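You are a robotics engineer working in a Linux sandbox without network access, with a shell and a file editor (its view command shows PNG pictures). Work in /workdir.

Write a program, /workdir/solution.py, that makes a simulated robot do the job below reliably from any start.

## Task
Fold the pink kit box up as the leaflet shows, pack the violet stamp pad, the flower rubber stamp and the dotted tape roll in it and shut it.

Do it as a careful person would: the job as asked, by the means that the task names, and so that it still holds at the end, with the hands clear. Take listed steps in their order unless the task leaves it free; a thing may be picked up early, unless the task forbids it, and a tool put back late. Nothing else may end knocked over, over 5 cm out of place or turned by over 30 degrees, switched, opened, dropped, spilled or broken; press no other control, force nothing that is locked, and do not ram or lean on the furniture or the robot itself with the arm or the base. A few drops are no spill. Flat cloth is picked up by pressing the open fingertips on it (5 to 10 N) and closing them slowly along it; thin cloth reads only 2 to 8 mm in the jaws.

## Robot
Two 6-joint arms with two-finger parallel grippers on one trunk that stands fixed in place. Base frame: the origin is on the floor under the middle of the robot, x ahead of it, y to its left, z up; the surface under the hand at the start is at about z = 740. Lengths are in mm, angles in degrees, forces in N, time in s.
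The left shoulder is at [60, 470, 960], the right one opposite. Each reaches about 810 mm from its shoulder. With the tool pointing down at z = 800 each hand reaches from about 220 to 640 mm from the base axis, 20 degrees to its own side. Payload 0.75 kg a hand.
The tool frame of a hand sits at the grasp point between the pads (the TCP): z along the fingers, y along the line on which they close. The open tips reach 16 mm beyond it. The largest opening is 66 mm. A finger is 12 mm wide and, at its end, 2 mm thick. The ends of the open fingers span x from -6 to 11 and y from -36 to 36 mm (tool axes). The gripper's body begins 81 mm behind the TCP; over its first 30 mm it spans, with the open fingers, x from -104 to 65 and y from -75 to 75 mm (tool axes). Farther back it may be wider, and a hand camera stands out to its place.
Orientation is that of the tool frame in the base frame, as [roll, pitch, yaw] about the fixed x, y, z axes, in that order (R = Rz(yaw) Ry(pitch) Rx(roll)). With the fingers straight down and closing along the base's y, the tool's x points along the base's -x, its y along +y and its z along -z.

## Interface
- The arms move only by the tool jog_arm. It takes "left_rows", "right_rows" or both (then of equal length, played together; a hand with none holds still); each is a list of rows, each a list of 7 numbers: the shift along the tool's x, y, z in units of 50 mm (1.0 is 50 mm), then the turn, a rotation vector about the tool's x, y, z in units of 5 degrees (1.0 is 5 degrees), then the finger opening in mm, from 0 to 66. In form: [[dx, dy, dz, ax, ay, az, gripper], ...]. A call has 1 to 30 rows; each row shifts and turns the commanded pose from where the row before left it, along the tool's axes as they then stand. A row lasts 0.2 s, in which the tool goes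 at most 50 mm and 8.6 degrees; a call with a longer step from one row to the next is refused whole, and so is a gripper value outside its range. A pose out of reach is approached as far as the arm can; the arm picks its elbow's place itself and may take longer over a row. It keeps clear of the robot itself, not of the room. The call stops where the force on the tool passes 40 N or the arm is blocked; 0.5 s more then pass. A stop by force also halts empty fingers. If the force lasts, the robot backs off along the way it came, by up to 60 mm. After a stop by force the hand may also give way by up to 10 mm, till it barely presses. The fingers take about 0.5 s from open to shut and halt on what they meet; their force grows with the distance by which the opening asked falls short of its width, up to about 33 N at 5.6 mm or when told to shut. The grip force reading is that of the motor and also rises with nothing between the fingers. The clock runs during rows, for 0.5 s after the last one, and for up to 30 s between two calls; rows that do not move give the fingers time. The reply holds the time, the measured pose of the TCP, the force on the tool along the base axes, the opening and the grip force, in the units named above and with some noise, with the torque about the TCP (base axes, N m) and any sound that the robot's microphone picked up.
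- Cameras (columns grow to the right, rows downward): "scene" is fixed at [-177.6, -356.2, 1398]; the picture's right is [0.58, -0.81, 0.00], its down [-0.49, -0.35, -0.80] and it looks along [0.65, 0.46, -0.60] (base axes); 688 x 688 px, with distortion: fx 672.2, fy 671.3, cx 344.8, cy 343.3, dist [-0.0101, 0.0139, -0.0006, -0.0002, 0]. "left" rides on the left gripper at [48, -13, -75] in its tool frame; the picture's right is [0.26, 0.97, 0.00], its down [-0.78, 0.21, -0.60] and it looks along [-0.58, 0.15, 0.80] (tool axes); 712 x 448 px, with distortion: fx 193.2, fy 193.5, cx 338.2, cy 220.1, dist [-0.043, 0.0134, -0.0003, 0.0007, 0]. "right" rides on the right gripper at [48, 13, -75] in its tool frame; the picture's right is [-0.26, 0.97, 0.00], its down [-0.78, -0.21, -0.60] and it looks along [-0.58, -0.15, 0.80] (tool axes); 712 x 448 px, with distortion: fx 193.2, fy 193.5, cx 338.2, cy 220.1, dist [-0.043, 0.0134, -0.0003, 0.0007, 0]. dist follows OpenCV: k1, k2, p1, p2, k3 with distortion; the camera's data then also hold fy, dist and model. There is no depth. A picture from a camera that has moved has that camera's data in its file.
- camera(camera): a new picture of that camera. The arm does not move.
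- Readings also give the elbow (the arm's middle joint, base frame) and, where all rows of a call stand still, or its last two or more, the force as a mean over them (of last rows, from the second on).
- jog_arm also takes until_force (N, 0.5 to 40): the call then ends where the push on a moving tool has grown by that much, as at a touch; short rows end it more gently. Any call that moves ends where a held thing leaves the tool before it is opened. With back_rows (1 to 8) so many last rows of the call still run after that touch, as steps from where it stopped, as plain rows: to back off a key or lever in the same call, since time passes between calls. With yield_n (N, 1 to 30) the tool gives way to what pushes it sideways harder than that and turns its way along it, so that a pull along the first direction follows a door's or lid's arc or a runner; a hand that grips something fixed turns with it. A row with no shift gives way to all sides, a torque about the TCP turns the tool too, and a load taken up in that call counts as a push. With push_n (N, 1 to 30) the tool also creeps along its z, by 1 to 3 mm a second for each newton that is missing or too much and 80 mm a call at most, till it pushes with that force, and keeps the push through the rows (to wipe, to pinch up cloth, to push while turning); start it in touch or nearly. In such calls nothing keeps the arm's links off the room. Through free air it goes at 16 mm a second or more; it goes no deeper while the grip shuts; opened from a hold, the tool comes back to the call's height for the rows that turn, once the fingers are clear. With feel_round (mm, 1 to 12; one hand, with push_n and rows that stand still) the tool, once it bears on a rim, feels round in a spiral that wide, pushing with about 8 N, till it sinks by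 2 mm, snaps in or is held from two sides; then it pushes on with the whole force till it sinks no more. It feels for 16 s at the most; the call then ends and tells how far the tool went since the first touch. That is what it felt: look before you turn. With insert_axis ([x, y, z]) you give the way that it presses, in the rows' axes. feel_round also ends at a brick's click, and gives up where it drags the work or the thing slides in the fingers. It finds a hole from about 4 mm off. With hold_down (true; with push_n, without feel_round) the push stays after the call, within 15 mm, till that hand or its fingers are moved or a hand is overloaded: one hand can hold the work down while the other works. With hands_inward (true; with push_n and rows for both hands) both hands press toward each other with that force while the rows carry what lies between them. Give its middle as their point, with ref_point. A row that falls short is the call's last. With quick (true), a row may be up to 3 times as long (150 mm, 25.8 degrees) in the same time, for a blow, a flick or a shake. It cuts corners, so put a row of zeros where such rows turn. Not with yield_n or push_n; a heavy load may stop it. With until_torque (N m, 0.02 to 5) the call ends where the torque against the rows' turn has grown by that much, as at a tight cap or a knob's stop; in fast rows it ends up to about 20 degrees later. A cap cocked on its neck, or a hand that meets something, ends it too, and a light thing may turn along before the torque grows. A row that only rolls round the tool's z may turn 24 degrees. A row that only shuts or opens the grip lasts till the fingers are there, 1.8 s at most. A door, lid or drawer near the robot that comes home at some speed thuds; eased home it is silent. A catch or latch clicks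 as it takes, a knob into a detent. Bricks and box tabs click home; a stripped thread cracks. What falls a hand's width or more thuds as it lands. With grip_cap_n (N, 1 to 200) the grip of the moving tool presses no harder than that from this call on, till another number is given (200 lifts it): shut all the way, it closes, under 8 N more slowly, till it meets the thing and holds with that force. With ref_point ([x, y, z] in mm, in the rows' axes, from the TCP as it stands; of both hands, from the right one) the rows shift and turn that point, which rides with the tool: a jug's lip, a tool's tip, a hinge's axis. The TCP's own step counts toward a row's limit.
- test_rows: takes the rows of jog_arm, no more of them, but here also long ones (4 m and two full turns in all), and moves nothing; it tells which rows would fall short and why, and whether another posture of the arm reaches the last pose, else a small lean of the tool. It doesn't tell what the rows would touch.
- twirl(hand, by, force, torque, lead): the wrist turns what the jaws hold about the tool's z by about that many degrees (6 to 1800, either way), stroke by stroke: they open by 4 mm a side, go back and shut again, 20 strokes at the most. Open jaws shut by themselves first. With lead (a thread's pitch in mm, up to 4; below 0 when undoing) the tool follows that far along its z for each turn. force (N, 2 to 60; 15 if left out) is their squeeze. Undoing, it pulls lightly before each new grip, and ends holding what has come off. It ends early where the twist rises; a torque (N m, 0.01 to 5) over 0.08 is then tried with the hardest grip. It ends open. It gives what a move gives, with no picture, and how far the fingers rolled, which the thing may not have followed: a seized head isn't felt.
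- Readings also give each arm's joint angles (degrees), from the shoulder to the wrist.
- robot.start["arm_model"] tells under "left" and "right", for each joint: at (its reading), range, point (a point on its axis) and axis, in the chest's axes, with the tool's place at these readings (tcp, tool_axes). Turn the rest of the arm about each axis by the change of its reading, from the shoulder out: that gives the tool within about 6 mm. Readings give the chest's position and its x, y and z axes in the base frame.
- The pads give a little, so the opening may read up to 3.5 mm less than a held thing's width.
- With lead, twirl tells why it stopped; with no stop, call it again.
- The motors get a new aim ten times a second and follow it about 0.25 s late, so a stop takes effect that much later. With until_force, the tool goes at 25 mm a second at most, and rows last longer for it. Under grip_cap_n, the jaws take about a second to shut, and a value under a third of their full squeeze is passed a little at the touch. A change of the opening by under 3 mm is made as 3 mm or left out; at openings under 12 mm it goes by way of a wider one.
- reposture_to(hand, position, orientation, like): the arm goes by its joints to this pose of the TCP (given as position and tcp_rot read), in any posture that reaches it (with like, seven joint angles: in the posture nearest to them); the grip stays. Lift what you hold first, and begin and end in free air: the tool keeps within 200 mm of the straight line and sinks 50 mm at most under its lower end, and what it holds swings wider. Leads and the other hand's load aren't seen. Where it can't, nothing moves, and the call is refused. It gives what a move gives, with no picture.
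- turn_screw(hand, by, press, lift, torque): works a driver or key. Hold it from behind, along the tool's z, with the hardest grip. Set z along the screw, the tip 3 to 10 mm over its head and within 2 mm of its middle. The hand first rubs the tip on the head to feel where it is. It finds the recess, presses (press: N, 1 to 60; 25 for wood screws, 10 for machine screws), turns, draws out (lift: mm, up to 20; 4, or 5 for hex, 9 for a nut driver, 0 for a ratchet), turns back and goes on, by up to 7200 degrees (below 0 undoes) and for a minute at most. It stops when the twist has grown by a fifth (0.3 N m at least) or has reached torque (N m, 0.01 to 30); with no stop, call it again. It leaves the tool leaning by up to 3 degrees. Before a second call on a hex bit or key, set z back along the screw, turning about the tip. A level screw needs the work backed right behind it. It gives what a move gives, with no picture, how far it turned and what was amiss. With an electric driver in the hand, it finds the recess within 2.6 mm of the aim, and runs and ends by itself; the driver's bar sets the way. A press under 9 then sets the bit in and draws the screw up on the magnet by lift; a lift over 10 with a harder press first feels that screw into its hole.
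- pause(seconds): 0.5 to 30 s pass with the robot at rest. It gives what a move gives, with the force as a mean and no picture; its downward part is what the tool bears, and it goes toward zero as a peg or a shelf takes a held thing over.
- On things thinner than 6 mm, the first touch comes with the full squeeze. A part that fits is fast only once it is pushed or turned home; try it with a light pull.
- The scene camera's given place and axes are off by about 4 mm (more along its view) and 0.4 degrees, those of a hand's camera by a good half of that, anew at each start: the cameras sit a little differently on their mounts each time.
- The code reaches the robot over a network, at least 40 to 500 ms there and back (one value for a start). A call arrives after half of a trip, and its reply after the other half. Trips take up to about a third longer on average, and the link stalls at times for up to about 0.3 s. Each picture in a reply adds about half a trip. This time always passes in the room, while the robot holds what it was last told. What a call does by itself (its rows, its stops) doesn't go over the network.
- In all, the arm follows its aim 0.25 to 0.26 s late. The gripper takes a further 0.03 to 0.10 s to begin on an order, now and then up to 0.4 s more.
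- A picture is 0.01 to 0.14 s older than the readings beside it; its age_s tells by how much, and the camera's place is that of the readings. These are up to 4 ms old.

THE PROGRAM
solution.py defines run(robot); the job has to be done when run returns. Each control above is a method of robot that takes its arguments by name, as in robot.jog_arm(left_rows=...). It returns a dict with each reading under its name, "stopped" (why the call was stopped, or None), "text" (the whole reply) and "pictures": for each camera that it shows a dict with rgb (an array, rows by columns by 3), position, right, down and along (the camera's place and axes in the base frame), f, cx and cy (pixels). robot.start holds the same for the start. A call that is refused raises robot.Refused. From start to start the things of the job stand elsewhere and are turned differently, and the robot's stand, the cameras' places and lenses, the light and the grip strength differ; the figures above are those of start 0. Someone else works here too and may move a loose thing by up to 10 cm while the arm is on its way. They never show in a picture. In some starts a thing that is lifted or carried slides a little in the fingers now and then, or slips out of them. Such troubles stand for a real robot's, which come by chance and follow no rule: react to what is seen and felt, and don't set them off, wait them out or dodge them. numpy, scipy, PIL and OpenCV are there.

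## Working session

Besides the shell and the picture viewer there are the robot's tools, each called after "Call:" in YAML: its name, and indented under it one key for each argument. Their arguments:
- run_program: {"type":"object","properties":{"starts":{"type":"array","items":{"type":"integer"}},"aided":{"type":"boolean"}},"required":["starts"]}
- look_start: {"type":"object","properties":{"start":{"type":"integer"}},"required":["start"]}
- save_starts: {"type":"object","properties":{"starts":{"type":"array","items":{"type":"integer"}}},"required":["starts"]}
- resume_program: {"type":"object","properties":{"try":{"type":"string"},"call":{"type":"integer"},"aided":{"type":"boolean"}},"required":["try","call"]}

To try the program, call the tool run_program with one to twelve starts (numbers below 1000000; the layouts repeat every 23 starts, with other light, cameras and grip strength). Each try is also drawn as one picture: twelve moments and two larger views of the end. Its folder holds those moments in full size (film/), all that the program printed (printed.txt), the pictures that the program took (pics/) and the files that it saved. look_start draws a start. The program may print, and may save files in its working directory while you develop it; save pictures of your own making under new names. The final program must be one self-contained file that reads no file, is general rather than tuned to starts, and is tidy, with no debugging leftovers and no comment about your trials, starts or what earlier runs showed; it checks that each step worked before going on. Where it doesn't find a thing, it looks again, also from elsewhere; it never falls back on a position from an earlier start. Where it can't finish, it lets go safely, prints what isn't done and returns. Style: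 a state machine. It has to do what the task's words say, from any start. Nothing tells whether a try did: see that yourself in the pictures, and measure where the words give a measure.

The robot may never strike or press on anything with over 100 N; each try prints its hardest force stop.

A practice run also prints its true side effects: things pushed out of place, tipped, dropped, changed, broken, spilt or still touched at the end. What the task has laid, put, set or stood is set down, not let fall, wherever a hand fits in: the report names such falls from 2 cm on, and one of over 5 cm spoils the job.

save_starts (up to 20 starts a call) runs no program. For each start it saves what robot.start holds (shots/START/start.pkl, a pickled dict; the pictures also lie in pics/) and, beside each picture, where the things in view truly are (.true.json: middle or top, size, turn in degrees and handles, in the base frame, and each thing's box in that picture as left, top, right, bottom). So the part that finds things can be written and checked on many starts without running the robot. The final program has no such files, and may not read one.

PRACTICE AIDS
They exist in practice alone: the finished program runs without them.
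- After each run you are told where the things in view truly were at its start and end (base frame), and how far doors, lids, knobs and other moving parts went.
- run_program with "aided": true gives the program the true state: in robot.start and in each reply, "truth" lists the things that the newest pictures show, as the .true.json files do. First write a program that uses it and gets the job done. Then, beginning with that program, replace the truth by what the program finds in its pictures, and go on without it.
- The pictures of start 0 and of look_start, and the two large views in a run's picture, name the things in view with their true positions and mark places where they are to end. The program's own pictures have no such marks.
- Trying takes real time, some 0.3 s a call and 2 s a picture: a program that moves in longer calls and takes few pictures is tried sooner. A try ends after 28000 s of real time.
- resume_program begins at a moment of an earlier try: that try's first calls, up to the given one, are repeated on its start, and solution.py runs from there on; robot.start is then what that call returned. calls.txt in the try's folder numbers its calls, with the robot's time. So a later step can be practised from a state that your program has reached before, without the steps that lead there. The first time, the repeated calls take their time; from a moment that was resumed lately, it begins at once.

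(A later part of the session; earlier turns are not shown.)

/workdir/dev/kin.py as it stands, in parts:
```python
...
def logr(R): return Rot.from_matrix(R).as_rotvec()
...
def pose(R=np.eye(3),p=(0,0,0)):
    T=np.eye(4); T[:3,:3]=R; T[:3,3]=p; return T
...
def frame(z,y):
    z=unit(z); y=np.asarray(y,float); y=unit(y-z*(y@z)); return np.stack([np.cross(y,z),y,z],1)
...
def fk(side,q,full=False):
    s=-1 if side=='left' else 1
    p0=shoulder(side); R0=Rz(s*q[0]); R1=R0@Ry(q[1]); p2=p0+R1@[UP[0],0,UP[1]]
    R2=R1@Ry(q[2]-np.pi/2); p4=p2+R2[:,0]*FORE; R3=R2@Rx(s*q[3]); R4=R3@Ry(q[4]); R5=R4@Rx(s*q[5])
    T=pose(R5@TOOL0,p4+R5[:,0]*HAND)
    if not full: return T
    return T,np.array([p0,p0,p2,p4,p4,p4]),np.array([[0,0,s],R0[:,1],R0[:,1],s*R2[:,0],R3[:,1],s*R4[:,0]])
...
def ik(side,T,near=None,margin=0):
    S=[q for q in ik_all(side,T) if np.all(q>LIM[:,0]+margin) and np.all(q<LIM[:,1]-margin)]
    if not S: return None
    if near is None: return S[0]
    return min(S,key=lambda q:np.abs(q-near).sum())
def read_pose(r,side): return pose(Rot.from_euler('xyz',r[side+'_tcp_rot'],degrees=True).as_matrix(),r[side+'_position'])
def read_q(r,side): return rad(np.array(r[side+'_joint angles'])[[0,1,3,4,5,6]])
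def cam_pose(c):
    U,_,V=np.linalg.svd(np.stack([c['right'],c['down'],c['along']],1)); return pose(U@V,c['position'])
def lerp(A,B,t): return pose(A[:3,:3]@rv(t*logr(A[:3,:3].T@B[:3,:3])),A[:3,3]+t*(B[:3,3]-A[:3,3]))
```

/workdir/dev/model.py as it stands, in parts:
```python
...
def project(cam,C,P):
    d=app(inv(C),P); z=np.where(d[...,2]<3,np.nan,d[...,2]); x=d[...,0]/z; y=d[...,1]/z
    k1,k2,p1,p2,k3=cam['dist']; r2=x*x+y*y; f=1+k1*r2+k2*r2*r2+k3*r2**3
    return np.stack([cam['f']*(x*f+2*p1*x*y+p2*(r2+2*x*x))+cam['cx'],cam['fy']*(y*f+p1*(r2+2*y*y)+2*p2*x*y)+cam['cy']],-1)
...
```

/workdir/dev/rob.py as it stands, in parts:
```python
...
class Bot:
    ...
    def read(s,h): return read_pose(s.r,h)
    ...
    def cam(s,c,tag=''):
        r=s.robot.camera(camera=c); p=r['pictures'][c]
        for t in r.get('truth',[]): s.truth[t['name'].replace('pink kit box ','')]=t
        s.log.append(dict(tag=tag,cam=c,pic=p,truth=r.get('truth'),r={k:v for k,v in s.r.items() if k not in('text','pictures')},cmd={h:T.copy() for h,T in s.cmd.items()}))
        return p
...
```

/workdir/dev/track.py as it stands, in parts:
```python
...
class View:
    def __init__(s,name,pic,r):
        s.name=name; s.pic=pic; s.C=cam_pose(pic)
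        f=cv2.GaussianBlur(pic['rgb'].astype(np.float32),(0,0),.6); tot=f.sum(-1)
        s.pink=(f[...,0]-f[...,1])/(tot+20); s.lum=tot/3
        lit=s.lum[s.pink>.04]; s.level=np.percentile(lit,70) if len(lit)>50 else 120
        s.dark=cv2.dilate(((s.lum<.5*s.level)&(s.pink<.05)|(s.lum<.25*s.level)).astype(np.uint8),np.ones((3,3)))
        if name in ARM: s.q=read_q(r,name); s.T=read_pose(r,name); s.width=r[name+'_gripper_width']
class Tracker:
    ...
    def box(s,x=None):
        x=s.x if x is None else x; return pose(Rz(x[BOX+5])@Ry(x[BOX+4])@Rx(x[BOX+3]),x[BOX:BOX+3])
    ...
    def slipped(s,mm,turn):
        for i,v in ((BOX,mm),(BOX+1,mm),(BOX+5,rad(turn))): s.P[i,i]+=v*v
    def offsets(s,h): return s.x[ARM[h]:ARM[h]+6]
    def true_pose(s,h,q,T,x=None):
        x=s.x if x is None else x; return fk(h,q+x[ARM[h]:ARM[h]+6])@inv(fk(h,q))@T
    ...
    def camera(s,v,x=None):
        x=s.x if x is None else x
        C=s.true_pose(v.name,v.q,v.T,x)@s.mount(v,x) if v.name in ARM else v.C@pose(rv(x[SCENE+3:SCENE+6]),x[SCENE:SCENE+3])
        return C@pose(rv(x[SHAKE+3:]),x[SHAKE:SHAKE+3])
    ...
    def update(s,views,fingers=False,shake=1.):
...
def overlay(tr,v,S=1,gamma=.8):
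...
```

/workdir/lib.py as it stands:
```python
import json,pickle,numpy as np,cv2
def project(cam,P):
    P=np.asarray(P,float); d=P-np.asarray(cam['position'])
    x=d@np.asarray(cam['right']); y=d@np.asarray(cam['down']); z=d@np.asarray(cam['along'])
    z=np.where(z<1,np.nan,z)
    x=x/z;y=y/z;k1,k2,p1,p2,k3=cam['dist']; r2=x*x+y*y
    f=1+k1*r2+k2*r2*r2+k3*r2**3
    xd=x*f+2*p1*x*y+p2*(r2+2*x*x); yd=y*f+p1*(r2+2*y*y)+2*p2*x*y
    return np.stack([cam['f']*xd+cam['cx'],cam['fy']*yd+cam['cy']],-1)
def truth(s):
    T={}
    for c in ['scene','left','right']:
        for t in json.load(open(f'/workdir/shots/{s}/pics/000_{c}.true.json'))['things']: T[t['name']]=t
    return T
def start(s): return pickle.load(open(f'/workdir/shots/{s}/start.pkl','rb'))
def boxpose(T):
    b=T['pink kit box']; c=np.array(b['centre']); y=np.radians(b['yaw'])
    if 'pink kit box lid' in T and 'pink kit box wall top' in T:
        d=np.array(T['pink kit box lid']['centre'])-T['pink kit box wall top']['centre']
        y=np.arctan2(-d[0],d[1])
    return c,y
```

View /workdir/tmp/v.png

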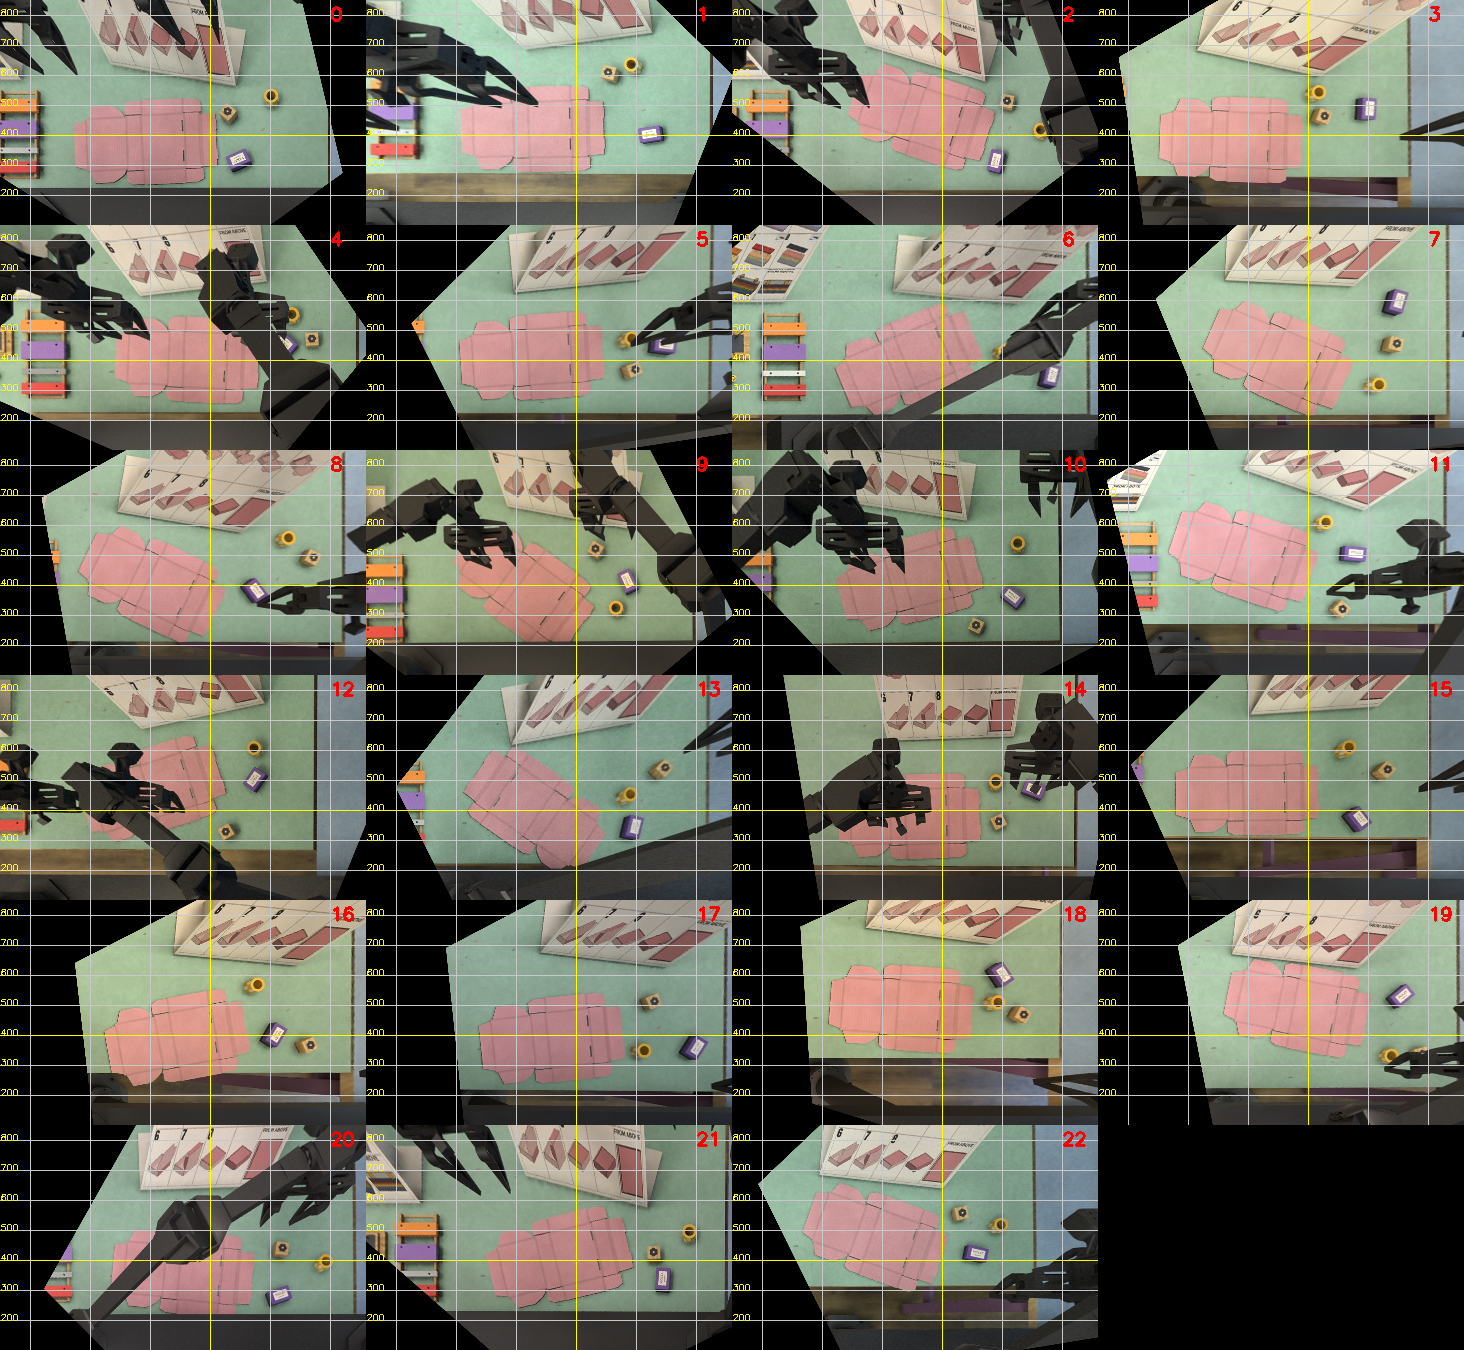

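```bash
cd /workdir; cat > tmp/k.py <<'E'
import sys; sys.path[:0]=['/workdir','/workdir/dev']
from kin import *
np.set_printoptions(precision=2,suppress=True,linewidth=200,sign=' ',floatmode='fixed')
for run in ['004_start14','004_start4']:
  L=pickle.load(open(f'runs/{run}/log.pkl','rb'))
  for h in ['left']:
    E=[];Tq=[]
    for e in L:
        if e['tag']!='cal' or e['cam']!=h: continue
        T=read_pose(e['r'],h); q=ik(h,T,read_q(e['r'],h)); qc=ik(h,e['cmd'][h],q); _,P,A=fk(h,q,True)
        F=np.array(e['r'][h+'_ft_force']); M=np.array(e['r'][h+'_wrist_torque'])
        tau=np.cross(A,P[3]-P)@F/1000+A@M
        E.append(deg(qc-q));Tq.append(tau)
    E=np.array(E);Tq=np.array(Tq)
    for j in range(6):
        k=np.polyfit(E[:,j],Tq[:,j],1); print(j,'kp %.0f'%(k[0]*57.3),'corr %.2f'%np.corrcoef(E[:,j],Tq[:,j])[0,1],'|tau|',np.percentile(np.abs(Tq[:,j]),[25,50,75]))
E
python3 tmp/k.py
cat > tmp/n.py <<'E'
import sys; sys.path[:0]=['/workdir','/workdir/dev']
from model import *
import lib
# platform front edge: strongest dark boundary along x for trial heights
for s in [0,1,3,9,10,12,14,16,17,18,19,21,22,11]:
    cam=lib.start(s)['pictures']['scene']; C=cam_pose(cam); f=cam['rgb'].astype(np.float32); sat=(f.max(-1)-f.min(-1))/(f.sum(-1)+30)*300+f.mean(-1)*.3
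    xs=np.arange(140,240,1.); ys=np.arange(-250,400,10.); X,Y=np.meshgrid(xs,ys); out=[]
    for z in (770,790,810,830):
        uv=project(cam,C,np.stack([X,Y,0*X+z],-1)).astype(np.float32); p=cv2.remap(sat,uv[...,0],uv[...,1],cv2.INTER_LINEAR)
        d=np.clip(np.abs(p[:,3:]-p[:,:-3]),0,8).mean(0); j=np.where(d>.6*d.max())[0][0]; out.append(xs[j]+2)
    print(s,cam['position'],out)
E
python3 tmp/n.py
```

```text
0 kp -48 corr -0.70 |tau| [ 0.17  0.26  0.39]
1 kp -142 corr -0.94 |tau| [ 1.49  1.62  2.12]
2 kp -86 corr -0.90 |tau| [ 0.95  1.09  1.26]
3 kp -1 corr -0.10 |tau| [ 0.01  0.02  0.06]
4 kp -13 corr -0.60 |tau| [ 0.08  0.10  0.12]
5 kp -7 corr -0.66 |tau| [ 0.04  0.05  0.09]
0 kp -57 corr -0.68 |tau| [ 0.14  0.28  0.41]
1 kp -127 corr -0.87 |tau| [ 1.31  1.56  1.89]
2 kp -75 corr -0.79 |tau| [ 0.92  1.01  1.15]
3 kp 1 corr 0.09 |tau| [ 0.01  0.03  0.08]
4 kp -10 corr -0.53 |tau| [ 0.07  0.11  0.12]
5 kp -7 corr -0.79 |tau| [ 0.04  0.06  0.11]
0 [-177.6 -356.2 1398. ] [np.float64(206.0), np.float64(194.0), np.float64(181.0), np.float64(169.0)]
1 [ 192.8 -700.6 1348.6] [np.float64(175.0), np.float64(176.0), np.float64(177.0), np.float64(177.0)]
3 [ 312.5  852.  1374.6] [np.float64(151.0), np.float64(157.0), np.float64(162.0), np.float64(166.0)]
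9 [-230.4 -424.5 1866. ] [np.float64(198.0), np.float64(191.0), np.float64(183.0), np.float64(175.0)]
10 [ -94.4 -315.  1626.3] [np.float64(186.0), np.float64(179.0), np.float64(173.0), np.float64(166.0)]
12 [  90.9 -983.4 2014.9] [np.float64(179.0), np.float64(178.0), np.float64(176.0), np.float64(175.0)]
14 [  74.4  -38.7 1695.1] [np.float64(177.0), np.float64(175.0), np.float64(173.0), np.float64(170.0)]
16 [ 308.7  710.8 1365. ] [np.float64(165.0), np.float64(170.0), np.float64(174.0), np.float64(179.0)]
17 [ 333.9  668.1 1403.8] [np.float64(157.0), np.float64(162.0), np.float64(168.0), np.float64(174.0)]
18 [ 446.9  764.6 1347.8] [np.float64(146.0), np.float64(157.0), np.float64(167.0), np.float64(178.0)]
19 [ 279.5  615.8 1526.4] [np.float64(172.0), np.float64(175.0), np.float64(178.0), np.float64(181.0)]
21 [-202.6 -387.4 1429.1] [np.float64(210.0), np.float64(198.0), np.float64(185.0), np.float64(173.0)]
22 [ 216.7  687.  1563. ] [np.float64(171.0), np.float64(172.0), np.float64(173.0), np.float64(175.0)]
11 [ 269.9 1035.  1688.3] [np.float64(171.0), np.float64(173.0), np.float64(175.0), np.float64(177.0)]
```

```bash
cd /workdir; cat > dev/ctl.py <<'E'
from track import *
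import os
np.set_printoptions(precision=1,suppress=True,linewidth=200)
KP=np.array([55,165,105,10,25,10.]); DEAD=rad([.25,.55,.55,.3,.2,.35])
HANDS=('left','right')
def tool(p,az,tilt,roll): return pose(Rz(rad(az))@Ry(rad(90-tilt))@Rx(rad(roll))@TOOL0,p)
def at(R,p,point): return pose(R,np.asarray(p,float)-R@np.asarray(point,float))
class Hand:
    def __init__(s,name,r):
        s.name=name; s.cmd=read_pose(r,name); s.goal=read_q(r,name); s.way=np.zeros(6); s.bias=np.zeros(6); s.grip=float(np.clip(r[name+'_gripper_width'],0,66)); s.force=np.zeros(3)
class Rig:
    def __init__(s,robot):
        s.robot=robot; s.r=robot.start; s.tr=Tracker(); s.h={h:Hand(h,s.r) for h in HANDS}; s.truth={}; s.log=[]; s.calls=0; s.nviews=0
    def q(s,h):
        q=read_q(s.r,h); p=ik(h,read_pose(s.r,h),q); return p if p is not None and np.abs(p-q).max()<.005 else q
    def now(s,h): return s.tr.true_pose(h,read_q(s.r,h),read_pose(s.r,h))
    def aim(s,h): return fk(h,s.h[h].goal+s.tr.offsets(h))
    def force(s,h): return np.array(s.r.get(h+'_mean force',s.r[h+'_ft_force']))
    def joints(s,h,T,near=None):
        o=s.tr.offsets(h); q=ik(h,T,(s.h[h].goal if near is None else near)+o)
        if q is None: raise ValueError(f'{h} cannot reach {T[:3,3]}')
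        return q-o
    def play(s,tracks,**kw):
        """tracks: hand -> list of (joints, grip, force)."""
        n=max(len(t) for t in tracks.values()); rows={}
        for h,t in tracks.items():
            H=s.h[h]; out=[]
            for q,g,F in list(t)+[t[-1]]*(n-len(t)):
                d=q-H.goal; H.way=np.where(np.abs(d)>rad(.03),np.sign(d),H.way); H.goal=q; H.grip=g; H.force=np.asarray(F,float)
                Jv=jac(h,q); Jv=Jv[:3]+np.cross(Jv[3:].T,fk(h,q)[:3,2]*16).T
                out.append((fk(h,q+DEAD*H.way+H.bias+Jv.T@H.force/1000/KP),g))
            rows[h]=out
        seq=[]; prev={h:s.h[h].cmd for h in rows}
        for i in range(n):
            k=1
            for h in rows:
                D=inv(prev[h])@rows[h][i][0]; k=max(k,int(np.linalg.norm(D[:3,3])/49)+1,int(deg(np.linalg.norm(logr(D[:3,:3])))/8.4)+1)
            for j in range(k): seq.append({h:(lerp(prev[h],rows[h][i][0],(j+1)/k),rows[h][i][1]) for h in rows})
            prev={h:rows[h][i][0] for h in rows}
        for i in range(0,len(seq),30):
            args={}
            for h in rows:
                H=s.h[h]; args[h+'_rows']=[]
                for st in seq[i:i+30]:
                    T,g=st[h]; D=inv(H.cmd)@T; H.cmd=T; args[h+'_rows'].append([*map(float,D[:3,3]/50),*map(float,deg(logr(D[:3,:3]))/5),float(g)])
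            s.r=s.robot.jog_arm(**args,**kw); s.calls+=1
            s.log.append(dict(r={k:v for k,v in s.r.items() if k not in('pictures','truth')},h={h:dict(s.h[h].__dict__) for h in HANDS}))
            for k,v in s.r.items():
                if 'sound' in k or 'hear' in k: print('   SOUND',s.calls,k,v)
            if s.r['stopped']:
                print('   STOPPED',s.calls,s.r['stopped'])
                for h in rows: H=s.h[h]; H.cmd=read_pose(s.r,h); H.goal=s.q(h); H.bias[:]=0; H.way[:]=0
                return False
        return True
    def line(s,h,goals,grip=None,force=None,step=15,turn=6):
        H=s.h[h]; A=s.aim(h); q=H.goal; out=[]
        for B in goals if isinstance(goals,list) else [goals]:
            n=int(np.ceil(max(np.linalg.norm(A[:3,3]-B[:3,3])/step,deg(np.linalg.norm(logr(A[:3,:3].T@B[:3,:3])))/turn,1)))
            for i in range(n): q=s.joints(h,lerp(A,B,(i+1)/n),q); out.append((q,H.grip if grip is None else grip,np.zeros(3) if force is None else force))
            A=B
        return out
    def swing(s,h,T,grip=None):
        H=s.h[h]; q=s.joints(h,T); n=max(1,int(np.ceil((np.abs(q-H.goal)/rad([3,3,3,6,6,7])).max())))
        return [(H.goal+(q-H.goal)*(i+1)/n,H.grip if grip is None else grip,np.zeros(3)) for i in range(n)]
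    def go(s,h,goals,**kw): return s.play({h:s.line(h,goals,**kw)})
    def miss(s,h,point=(0,0,16)): return app(s.now(h),point)-app(s.aim(h),point)
    def settle(s,h,tol=.7,tries=4):
        H=s.h[h]
        for _ in range(tries):
            e=H.goal-s.q(h)
            if np.linalg.norm(s.miss(h))<tol and np.abs(e).max()<rad(.6): return True
            H.bias=H.bias+e*.8; H.way=np.where(np.abs(e)>rad(.06),np.sign(e),H.way)
            s.play({h:[(H.goal,H.grip,H.force)]})
        return False
    def look(s,c,track=True,**kw):
        r=s.robot.camera(camera=c); s.calls+=1; v=View(c,r['pictures'][c],s.r); s.nviews+=1
        for t in r.get('truth',[]): s.truth[t['name'].replace('pink kit box ','')]=t
        s.log.append(dict(cam=c,pic=v.pic,truth=r.get('truth'),r={k:v for k,v in s.r.items() if k not in('pictures','truth')},x=s.tr.x.copy(),P=s.tr.P.copy(),call=s.calls))
        if track:
            s.tr.update([v],**kw); cv2.imwrite(f'v{s.calls:04d}_{c}.jpg',overlay(s.tr,v))
        return v
    def mark(s,name):
        pickle.dump((s.tr,s.h,s.calls,s.truth),open(f'mark_{name}.pkl','wb')); print('MARK',name,'call',s.calls,'time',s.r['time'])
    def load(s,path): s.tr,s.h,s.calls,s.truth=pickle.load(open(path,'rb'))
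    def save(s): pickle.dump(s.log,open('log.pkl','wb'))
    def B(s): return s.tr.box()
    def now_ang(s): return {k:t['now'] for k,t in s.truth.items() if abs(t.get('now',0))>.4}
PARK={'left':tool([280,400,1020],-20,0,0),'right':tool([280,-400,1020],20,0,0)}
def calibrate(g):
    g.play({h:g.swing(h,PARK[h]) for h in HANDS})
    v=g.look('scene',track=False); b=g.truth['pink kit box']; g.tr.x[BOX:BOX+2]=b['centre'][:2]; g.tr.x[BOX+5]=rad(b['yaw']); g.tr.update([v])
    for h,sg in (('left',1),('right',-1)):
        for p,az,tilt,roll in [([340,110*sg+40,940],-50*sg,0,0),([400,30*sg+40,880],-60*sg,25,50*sg),([330,40+60*sg,870],-80*sg,20,-50*sg),([420,100*sg+20,860],-30*sg,10,0)]:
            g.play({h:g.swing(h,tool(p,az,tilt,roll))}); m=g.miss(h); g.settle(h,tries=1); v=g.look(h,fingers=True); print(h,v.good,v.found,m,g.miss(h))
        g.play({h:g.swing(h,PARK[h])})
E
cat > solution.py <<'E'
import sys; sys.path.insert(0,'/workdir/dev')
from ctl import *
def run(robot):
    g=Rig(robot)
    try: work(g)
    finally: g.save()
def work(g):
    calibrate(g); g.mark('cal')
    B=g.B(); W=lambda *p: app(B,p); Rb=B[:3,:3]
    R=Rb@frame([0,-.5,-.866],[1,0,0]); tip=[3,0,16]
    g.play({'left':g.swing('left',at(R,W(-10,35,60),tip))})
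    g.go('left',at(R,W(-10,35,12),tip)); print(g.miss('left')); g.settle('left'); g.look('left')
    for z in (8,6,5,4,3,2,1):
        g.go('left',at(R,W(-10,35,z),tip)); print(z,app(inv(B)@g.now('left'),tip),g.force('left'))
    for f in (2,4,6,8,10):
        g.go('left',at(R,W(-10,35,3),tip),force=[0,0,-f]); print('F',f,app(inv(B)@g.now('left'),tip),g.force('left'))
    g.look('left',shake=5); g.mark('hold')
    R=Rb@Rx(rad(38))@Ry(rad(10))@frame([0,0,-1],[-1,0,0]); tip=[8,-33,16]; h='right'
    g.play({h:g.swing(h,at(R,W(147,-15,80),tip))})
    g.go(h,at(R,W(147,-15,12),tip)); print(g.miss(h)); g.settle(h); g.look(h)
    g.go(h,at(R,W(146,-15,-1.4),tip),step=4,force=[0,0,-1]); print(app(inv(B)@g.now(h),tip),g.force(h)); g.look(h)
    g.mark('edge')
    for a in (0,0,4,8,14,22,32,45,60,75,90):
        d=np.array([np.cos(rad(a)),0,np.sin(rad(a))]); p=np.array([91.5,-15,-1.4])+49.5*d
        g.go(h,at(R,W(*p),tip),step=4,force=Rb@(-3*d)); g.look(h,track=False); print(a,app(inv(B)@g.now(h),tip),g.force(h),g.now_ang(),g.truth['pink kit box']['centre'])
    g.mark('up')
    g.go(h,at(R,W(160,-15,60),tip)); g.look(h,track=False); print(g.now_ang())
    g.look('scene',track=False); print(g.now_ang())
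E
```

```text
(no output)
```

Call:
run_program:
  starts: [14]
  aided: true

```text
start 14: the program crashed; ended at 70 s after 47 calls; force stops 0; side effects: kit box is still touched; picture: runs/006_start14/film.png
truly, at the start (base frame, mm): pink kit box middle [384.0, 52.0, 741.0], turned 2.0 degrees; violet stamp pad middle [471.0, -300.0, 748.0], turned -111.0 degrees; pink kit box inside top [384.0, 54.0, 743.0], turned 2.0 degrees; flower rubber stamp middle [364.0, -185.0, 749.0], turned 26.0 degrees; dotted tape roll middle [495.0, -175.0, 749.0], turned -4.0 degrees; pink kit box left side middle [268.0, 48.0, 741.0], turned to 0.0 degrees (shut 90.0, open 0.0); pink kit box left back ear middle [265.0, 144.0, 741.0], turned to 0.0 degrees (shut 90.0, open 0.0); pink kit box back wall middle [381.0, 148.0, 741.0], turned to -0.0 degrees (shut 90.0, open 0.0); pink kit box inner wall middle [390.0, -99.0, 741.0], turned to -0.0 degrees (shut 90.0, open 0.0); pink kit box left front ear middle [272.0, -49.0, 741.0], turned to -0.0 degrees (shut 90.0, open 0.0); pink kit box wall top middle [389.0, -72.0, 741.0], turned to -0.0 degrees (shut 90.0, open 0.0); pink kit box left lid wing middle [272.0, 239.0, 741.0], turned to 0.0 degrees (shut 90.0, open 0.0); pink kit box front wall middle [388.0, -44.0, 741.0], turned to -0.0 degrees (shut 90.0, open 0.0); pink kit box lid middle [378.0, 239.0, 741.0], turned to -0.0 degrees (shut 90.0, open 0.0); pink kit box right side middle [500.0, 56.0, 741.0], turned to 0.0 degrees (shut 90.0, open 0.0); pink kit box right back ear middle [497.0, 152.0, 741.0], turned to 0.0 degrees (shut 90.0, open 0.0)
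truly, at the end (base frame, mm): pink kit box middle [384.0, 53.0, 741.0], turned 2.0 degrees; violet stamp pad middle [471.0, -300.0, 748.0], turned -111.0 degrees; pink kit box inside top [384.0, 55.0, 743.0], turned 2.0 degrees; flower rubber stamp middle [364.0, -185.0, 749.0], turned 26.0 degrees; dotted tape roll middle [495.0, -175.0, 749.0], turned -4.0 degrees; pink kit box back wall middle [381.0, 150.0, 742.0], turned to 0.0 degrees (shut 90.0, open 0.0); pink kit box left side middle [268.0, 50.0, 742.0], turned to 0.0 degrees (shut 90.0, open 0.0); pink kit box left back ear middle [265.0, 145.0, 742.0], turned to 0.0 degrees (shut 90.0, open 0.0); pink kit box right side middle [501.0, 57.0, 742.0], turned to 0.0 degrees (shut 90.0, open 0.0); pink kit box front wall middle [388.0, -43.0, 742.0], turned to 0.0 degrees (shut 90.0, open 0.0); pink kit box right back ear middle [497.0, 153.0, 742.0], turned to 0.0 degrees (shut 90.0, open 0.0); pink kit box lid middle [378.0, 241.0, 742.0], turned to -0.0 degrees (shut 90.0, open 0.0); pink kit box wall top middle [389.0, -71.0, 742.0], turned to -0.0 degrees (shut 90.0, open 0.0); pink kit box left front ear middle [272.0, -48.0, 742.0], turned to 0.0 degrees (shut 90.0, open 0.0); pink kit box left lid wing middle [273.0, 240.0, 742.0], turned to 0.0 degrees (shut 90.0, open 0.0); pink kit box right front ear middle [504.0, -40.0, 742.0], turned to 0.0 degrees (shut 90.0, open 0.0)
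truly, parts that move: pink kit box left side turns from 90 (shut) to 0 (open) degrees: 0 at the start, 0 to 0 on the way, 0 at the end; pink kit box left back ear turns from 90 (shut) to 0 (open) degrees: 0 at the start, 0 to 0 on the way, 0 at the end; pink kit box back wall turns from 90 (shut) to 0 (open) degrees: -0 at the start, -0 to -0 on the way, 0 at the end; pink kit box inner wall turns from 90 (shut) to 0 (open) degrees: -0 at the start, -0 to -0 on the way, -0 at the end; pink kit box left front ear turns from 90 (shut) to 0 (open) degrees: -0 at the start, -0 to -0 on the way, 0 at the end; pink kit box wall top turns from 90 (shut) to 0 (open) degrees: -0 at the start, -0 to -0 on the way, -0 at the end; pink kit box left lid wing turns from 90 (shut) to 0 (open) degrees: 0 at the start, 0 to 0 on the way, 0 at the end; pink kit box front wall turns from 90 (shut) to 0 (open) degrees: -0 at the start, -0 to -0 on the way, 0 at the end
left 265 268 [-0.5  0.3 -0.3] [-0.5  0.1 -0.2]
left 135 164 [-1.  -0.8 -1.3] [-0.7 -0.5 -1.3]
left 196 200 [-0.9  1.1 -1.5] [-0.4  0.2  0.6]
left 168 171 [ 0.6 -0.4  1. ] [1.3 1.3 0.5]
right 239 239 [ 0.3  2.5 -0.6] [-1.2 -0.9 -5.5]
right 166 209 [ 0.5 -5.5 -3.7] [ 0.3  2.1 -0.1]
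right 198 245 [-0.7 -0.6 -3.6] [ 1.  -0.3  0.5]
right 86 130 [1.4 0.1 5.4] [0.4 1.3 2.6]
MARK cal call 27 time 48.0
[ 1.2 -1.3  1.4]
8 [-9.6 35.5  8.7] [-0.8  0.4  2.9]
6 [-10.9  36.    5.7] [-1.   0.2  4.2]
5 [-10.9  36.    5.6] [-0.6 -0.3  3.6]
4 [-10.7  35.8   5.5] [-2.3  1.2  5.4]
3 [-10.6  35.7   5.4] [-2.5  1.9  6.8]
2 [-10.4  35.5   5.4] [-4.   3.5  9.8]
1 [-9.7 34.9  5.2] [-2.4  2.5  8.6]
F 2 [-9.7 35.4  5.3] [ 3.1 -4.2  0. ]
F 4 [-9.9 36.   5.5] [ 3.5 -5.9  3.5]
F 6 [-10.2  37.    5.4] [ 4.7 -4.4  5.8]
F 8 [-10.4  37.5   5.3] [ 3.  -5.3  7.6]
F 10 [-10.6  37.8   5. ] [ 4.8 -4.7 11.2]
MARK hold call 47 time 69.6
Traceback (most recent call last):
  File "solution.py", line 5, in run
    try: work(g)
         ~~~~^^^
  File "solution.py", line 19, in work
    g.play({h:g.swing(h,at(R,W(147,-15,80),tip))})
              ~~~~~~~^^^^^^^^^^^^^^^^^^^^^^^^^^^
  File "/workdir/dev/ctl.py", line 63, in swing
    H=s.h[h]; q=s.joints(h,T); n=max(1,int(np.ceil((np.abs(q-H.goal)/rad([3,3,3,6,6,7])).max())))
                ~~~~~~~~^^^^^
  File "/workdir/dev/ctl.py", line 21, in joints
    if q is None: raise ValueError(f'{h} cannot reach {T[:3,3]}')
                  ^^^^^^^^^^^^^^^^^^^^^^^^^^^^^^^^^^^^^^^^^^^^^^^
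ValueError: right cannot reach [495.4  27.6 843.7]
```

```bash
cd /workdir; python3 - <<'E'
s=open('dev/ctl.py').read()
s=s.replace("pickle.dump((s.tr,s.h,s.calls,s.truth),open","pickle.dump((s.tr,s.h,s.calls,s.truth,s.r),open")
s=s.replace("s.tr,s.h,s.calls,s.truth=pickle.load(open(path,'rb'))","s.tr,s.h,s.calls,s.truth,s.r=pickle.load(open('/workdir/runs/'+path+'.pkl','rb'))")
open('dev/ctl.py','w').write(s)
import sys,pickle; sys.path.insert(0,'dev')
from ctl import *
m=pickle.load(open('runs/006_start14/mark_hold.pkl','rb')); L=pickle.load(open('runs/006_start14/log.pkl','rb'))
pickle.dump((*m,L[-1]['r']),open('runs/006_start14/mark_hold.pkl','wb'))
E
cat > solution.py <<'E'
import sys; sys.path.insert(0,'/workdir/dev')
from ctl import *
def run(robot):
    g=Rig(robot)
    try: work(g)
    finally: g.save()
def work(g):
    g.load('006_start14/mark_hold')
    B=g.B(); W=lambda *p: app(B,p); Rb=B[:3,:3]
    R=Rb@Rx(rad(45))@frame([0,0,-1],[-1,0,0]); tip=[10,-33,16]; h='right'; y=-45
    g.play({h:g.swing(h,at(R,W(147,y,80),tip))})
    g.go(h,at(R,W(147,y,12),tip)); print(g.miss(h)); g.settle(h); g.tr.slipped(2,1); g.look(h); B=g.B()
    g.go(h,at(R,W(146,y,-1.4),tip),step=4,force=[0,0,-1]); print(app(inv(B)@g.now(h),tip),g.force(h)); g.look(h)
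    g.mark('edge')
    for a in (0,0,4,8,14,22,32,45,60,75,90):
        d=np.array([np.cos(rad(a)),0,np.sin(rad(a))]); p=np.array([91.5,y,-1.4])+49.5*d
        g.go(h,at(R,W(*p),tip),step=4,force=Rb@(-3*d)); g.look(h,track=False); print(a,app(inv(B)@g.now(h),tip),g.force(h),g.now_ang(),g.truth['pink kit box']['centre'])
    g.mark('up')
    g.go(h,at(R,W(160,y,60),tip)); g.look(h,track=False); print(g.now_ang())
    g.look('scene',track=False); print(g.now_ang())
E
```

```text
(no output)
```

Call:
resume_program:
  try: "006_start14"
  call: 47
  aided: true

```text
start 14: the program ran to its end; ended at 104 s after 34 calls; force stops 0; side effects: kit box is still touched; picture: runs/007_start14/film.png
truly, at the start (base frame, mm): pink kit box middle [384.0, 52.0, 741.0], turned 2.0 degrees; violet stamp pad middle [471.0, -300.0, 748.0], turned -111.0 degrees; pink kit box inside top [384.0, 54.0, 743.0], turned 2.0 degrees; flower rubber stamp middle [364.0, -185.0, 749.0], turned 26.0 degrees; dotted tape roll middle [495.0, -175.0, 749.0], turned -4.0 degrees; pink kit box left side middle [268.0, 48.0, 741.0], turned to 0.0 degrees (shut 90.0, open 0.0); pink kit box left back ear middle [265.0, 144.0, 741.0], turned to 0.0 degrees (shut 90.0, open 0.0); pink kit box back wall middle [381.0, 148.0, 741.0], turned to -0.0 degrees (shut 90.0, open 0.0); pink kit box inner wall middle [390.0, -99.0, 741.0], turned to -0.0 degrees (shut 90.0, open 0.0); pink kit box left front ear middle [272.0, -49.0, 741.0], turned to -0.0 degrees (shut 90.0, open 0.0); pink kit box wall top middle [389.0, -72.0, 741.0], turned to -0.0 degrees (shut 90.0, open 0.0); pink kit box left lid wing middle [272.0, 239.0, 741.0], turned to 0.0 degrees (shut 90.0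, open 0.0); pink kit box front wall middle [388.0, -44.0, 741.0], turned to -0.0 degrees (shut 90.0, open 0.0); pink kit box lid middle [378.0, 239.0, 741.0], turned to -0.0 degrees (shut 90.0, open 0.0); pink kit box right side middle [500.0, 56.0, 741.0], turned to 0.0 degrees (shut 90.0, open 0.0); pink kit box right back ear middle [497.0, 152.0, 741.0], turned to 0.0 degrees (shut 90.0, open 0.0)
truly, at the end (base frame, mm): pink kit box middle [383.0, 55.0, 741.0], turned 2.0 degrees; violet stamp pad middle [471.0, -300.0, 748.0], turned -111.0 degrees; pink kit box inside top [383.0, 57.0, 743.0], turned 2.0 degrees; flower rubber stamp middle [364.0, -185.0, 749.0], turned 26.0 degrees; dotted tape roll middle [495.0, -175.0, 749.0], turned -4.0 degrees; pink kit box back wall middle [380.0, 151.0, 741.0], turned to 0.0 degrees (shut 90.0, open 0.0); pink kit box right front ear middle [502.0, -39.0, 742.0], turned to 0.0 degrees (shut 90.0, open 0.0); pink kit box right side middle [499.0, 59.0, 741.0], turned to 0.0 degrees (shut 90.0, open 0.0); pink kit box left side middle [267.0, 51.0, 742.0], turned to 0.0 degrees (shut 90.0, open 0.0); pink kit box left back ear middle [264.0, 147.0, 742.0], turned to 0.0 degrees (shut 90.0, open 0.0); pink kit box front wall middle [386.0, -41.0, 742.0], turned to 0.0 degrees (shut 90.0, open 0.0); pink kit box right back ear middle [496.0, 154.0, 742.0], turned to 0.0 degrees (shut 90.0, open 0.0); pink kit box lid middle [377.0, 242.0, 742.0], turned to -0.0 degrees (shut 90.0, open 0.0); pink kit box wall top middle [387.0, -69.0, 742.0], turned to -0.0 degrees (shut 90.0, open 0.0); pink kit box left front ear middle [270.0, -46.0, 742.0], turned to 0.0 degrees (shut 90.0, open 0.0); pink kit box left lid wing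 middle [272.0, 242.0, 742.0], turned to 0.0 degrees (shut 90.0, open 0.0)
truly, parts that move: pink kit box left side turns from 90 (shut) to 0 (open) degrees: 0 at the start, 0 to 0 on the way, 0 at the end; pink kit box left back ear turns from 90 (shut) to 0 (open) degrees: 0 at the start, 0 to 0 on the way, 0 at the end; pink kit box back wall turns from 90 (shut) to 0 (open) degrees: -0 at the start, -0 to -0 on the way, 0 at the end; pink kit box inner wall turns from 90 (shut) to 0 (open) degrees: -0 at the start, -0 to -0 on the way, -0 at the end; pink kit box left front ear turns from 90 (shut) to 0 (open) degrees: -0 at the start, -0 to -0 on the way, 0 at the end; pink kit box wall top turns from 90 (shut) to 0 (open) degrees: -0 at the start, -0 to -0 on the way, -0 at the end; pink kit box left lid wing turns from 90 (shut) to 0 (open) degrees: 0 at the start, 0 to 0 on the way, 0 at the end; pink kit box front wall turns from 90 (shut) to 0 (open) degrees: -0 at the start, -0 to -0 on the way, 0 at the end
[-0.3  3.4  0.3]
[146.1 -42.5   4.3] [-9.4 -8.2  5.6]
MARK edge call 56 time 83.6
0 [122.2 -28.8   3.1] [10.2  9.  -3.7] {} [384.0, 54.0, 741.0]
0 [122.  -28.8   3.2] [ 9.5  8.  -2.6] {} [384.0, 54.0, 741.0]
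4 [120.9 -30.3   3.5] [10.   8.7 -4.1] {} [384.0, 54.0, 741.0]
8 [118.9 -31.8   3.3] [10.7  9.6 -5.3] {} [384.0, 54.0, 741.0]
14 [116.8 -33.5   3.5] [10.4 10.4 -6.6] {} [384.0, 55.0, 741.0]
22 [114.9 -36.6   6.9] [11.7  8.5 -6.6] {} [384.0, 55.0, 741.0]
32 [113.4 -38.9  13.6] [11.6  8.8 -7. ] {} [384.0, 55.0, 741.0]
45 [110.  -41.7  20.9] [11.4  9.4 -5.9] {} [383.0, 55.0, 741.0]
60 [102.5 -44.8  28.7] [11.2  7.8 -6.4] {} [383.0, 55.0, 741.0]
75 [ 95.  -47.6  33.7] [10.5  9.1 -5.4] {} [383.0, 55.0, 741.0]
90 [ 87.3 -51.2  37.1] [ 9.6  7.6 -7. ] {} [383.0, 55.0, 741.0]
MARK up call 78 time 101.2
{}
{}
```

```bash
cd /workdir; cat > mont.py <<'E'
import sys,glob,cv2,numpy as np
# mont.py cols width files...
cols=int(sys.argv[1]); w=int(sys.argv[2]); ims=[]
for f in sys.argv[3:]:
    im=cv2.imread(f); h=int(w*448/712); k=min(w/im.shape[1],h/im.shape[0]); im=cv2.resize(im,None,fx=k,fy=k,interpolation=cv2.INTER_AREA if k<1 else cv2.INTER_CUBIC)
    if f.endswith('png'): im=(255*(im/255.)**.75).astype(np.uint8)
    c=np.zeros((h,w,3),np.uint8); c[:im.shape[0],:im.shape[1]]=im[:h,:w]; cv2.putText(c,f.split('/')[-1][:-4],(3,h-5),0,.5,(0,255,255),1); ims.append(c)
while len(ims)%cols: ims.append(0*ims[0])
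cv2.imwrite('/workdir/tmp/v.png',np.vstack([np.hstack(ims[i:i+cols]) for i in range(0,len(ims),cols)]))
E
ls runs/007_start14 runs/007_start14/pics | tr '\n' ' '; python3 mont.py 2 712 runs/007_start14/v*.jpg $(ls runs/007_start14/pics/*right.png | sed -n '4p;8p')
```

```text
runs/007_start14: calls.txt film film.png log.pkl mark_edge.pkl mark_up.pkl pics printed.txt solution.py v0054_right.jpg v0056_right.jpg  runs/007_start14/pics: 057_left.json 057_left.png 066_right.json 066_right.png 068_right.json 068_right.png 070_right.json 070_right.png 073_right.json 073_right.png 075_right.json 075_right.png 077_right.json 077_right.png 079_right.json 079_right.png 082_right.json 082_right.png 084_right.json 084_right.png 086_right.json 086_right.png 089_right.json 089_right.png 091_right.json 091_right.png 093_right.json 093_right.png 096_right.json 096_right.png 097_scene.json 097_scene.png 
```

View /workdir/tmp/v.png

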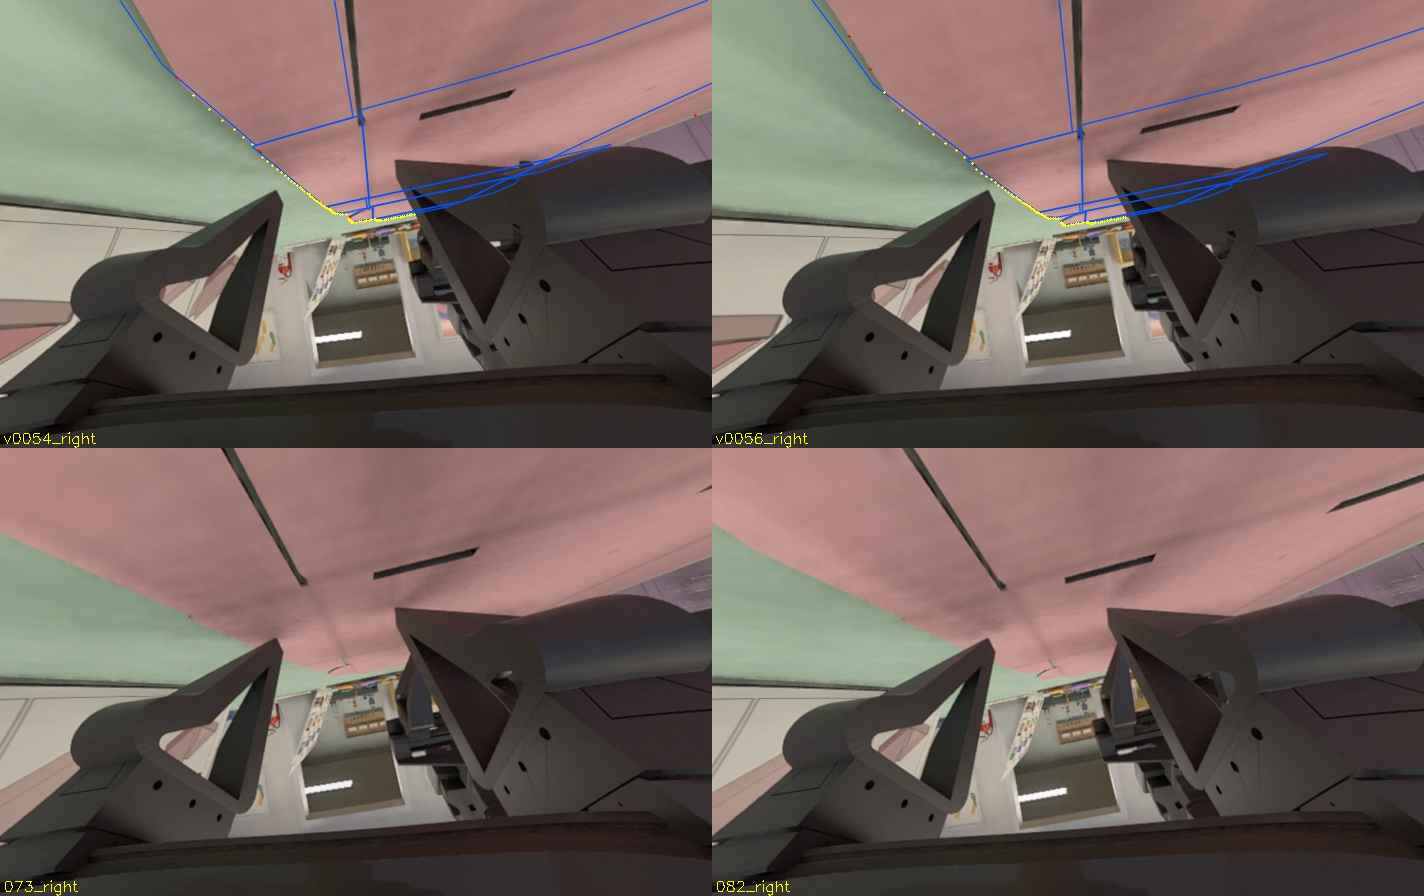

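```bash
cd /workdir; python3 - <<'E'
s=open('solution.py').read()
i=s.index("    R=Rb@Rx")
s=s[:i]+'''    R=Rb@Ry(rad(12))@Rx(rad(45))@frame([0,0,-1],[-1,0,0]); tip=[10,-33,16]; h='right'; y=-55
    P=lambda: app(inv(B)@g.now(h),tip)
    g.play({h:g.swing(h,at(R,W(147,y,60),tip))})
    g.go(h,at(R,W(147,y,12),tip)); print(g.miss(h)); g.settle(h); g.tr.slipped(2,1); g.look(h); B=g.B()
    for z in (6,3,1,-1,-3,-5):
        g.go(h,at(R,W(147,y,z),tip)); print('z',z,P(),g.force(h))
    g.mark('edge')
    for x in (144,141,138,134,130,125,120):
        g.go(h,at(R,W(x,y,-5),tip)); print('x',x,P(),g.force(h))
    g.look(h,track=False); g.mark('push')
    for a in (4,8,14,22,32,45,60,75,90):
        d=np.array([np.cos(rad(a)),0,np.sin(rad(a))]); p=np.array([91.5,y,-1.4])+49.5*d
        g.go(h,at(R,W(*p),tip),step=4,force=Rb@(-2.5*d)); g.look(h,track=False); print(a,P(),g.force(h),g.now_ang(),g.truth['pink kit box']['centre'])
    g.mark('up')
    g.go(h,at(R,W(160,y,60),tip)); g.look(h,track=False); print(g.now_ang())
    g.look('scene',track=False); print(g.now_ang())
'''
open('solution.py','w').write(s)
E
```

```text
(no output)
```

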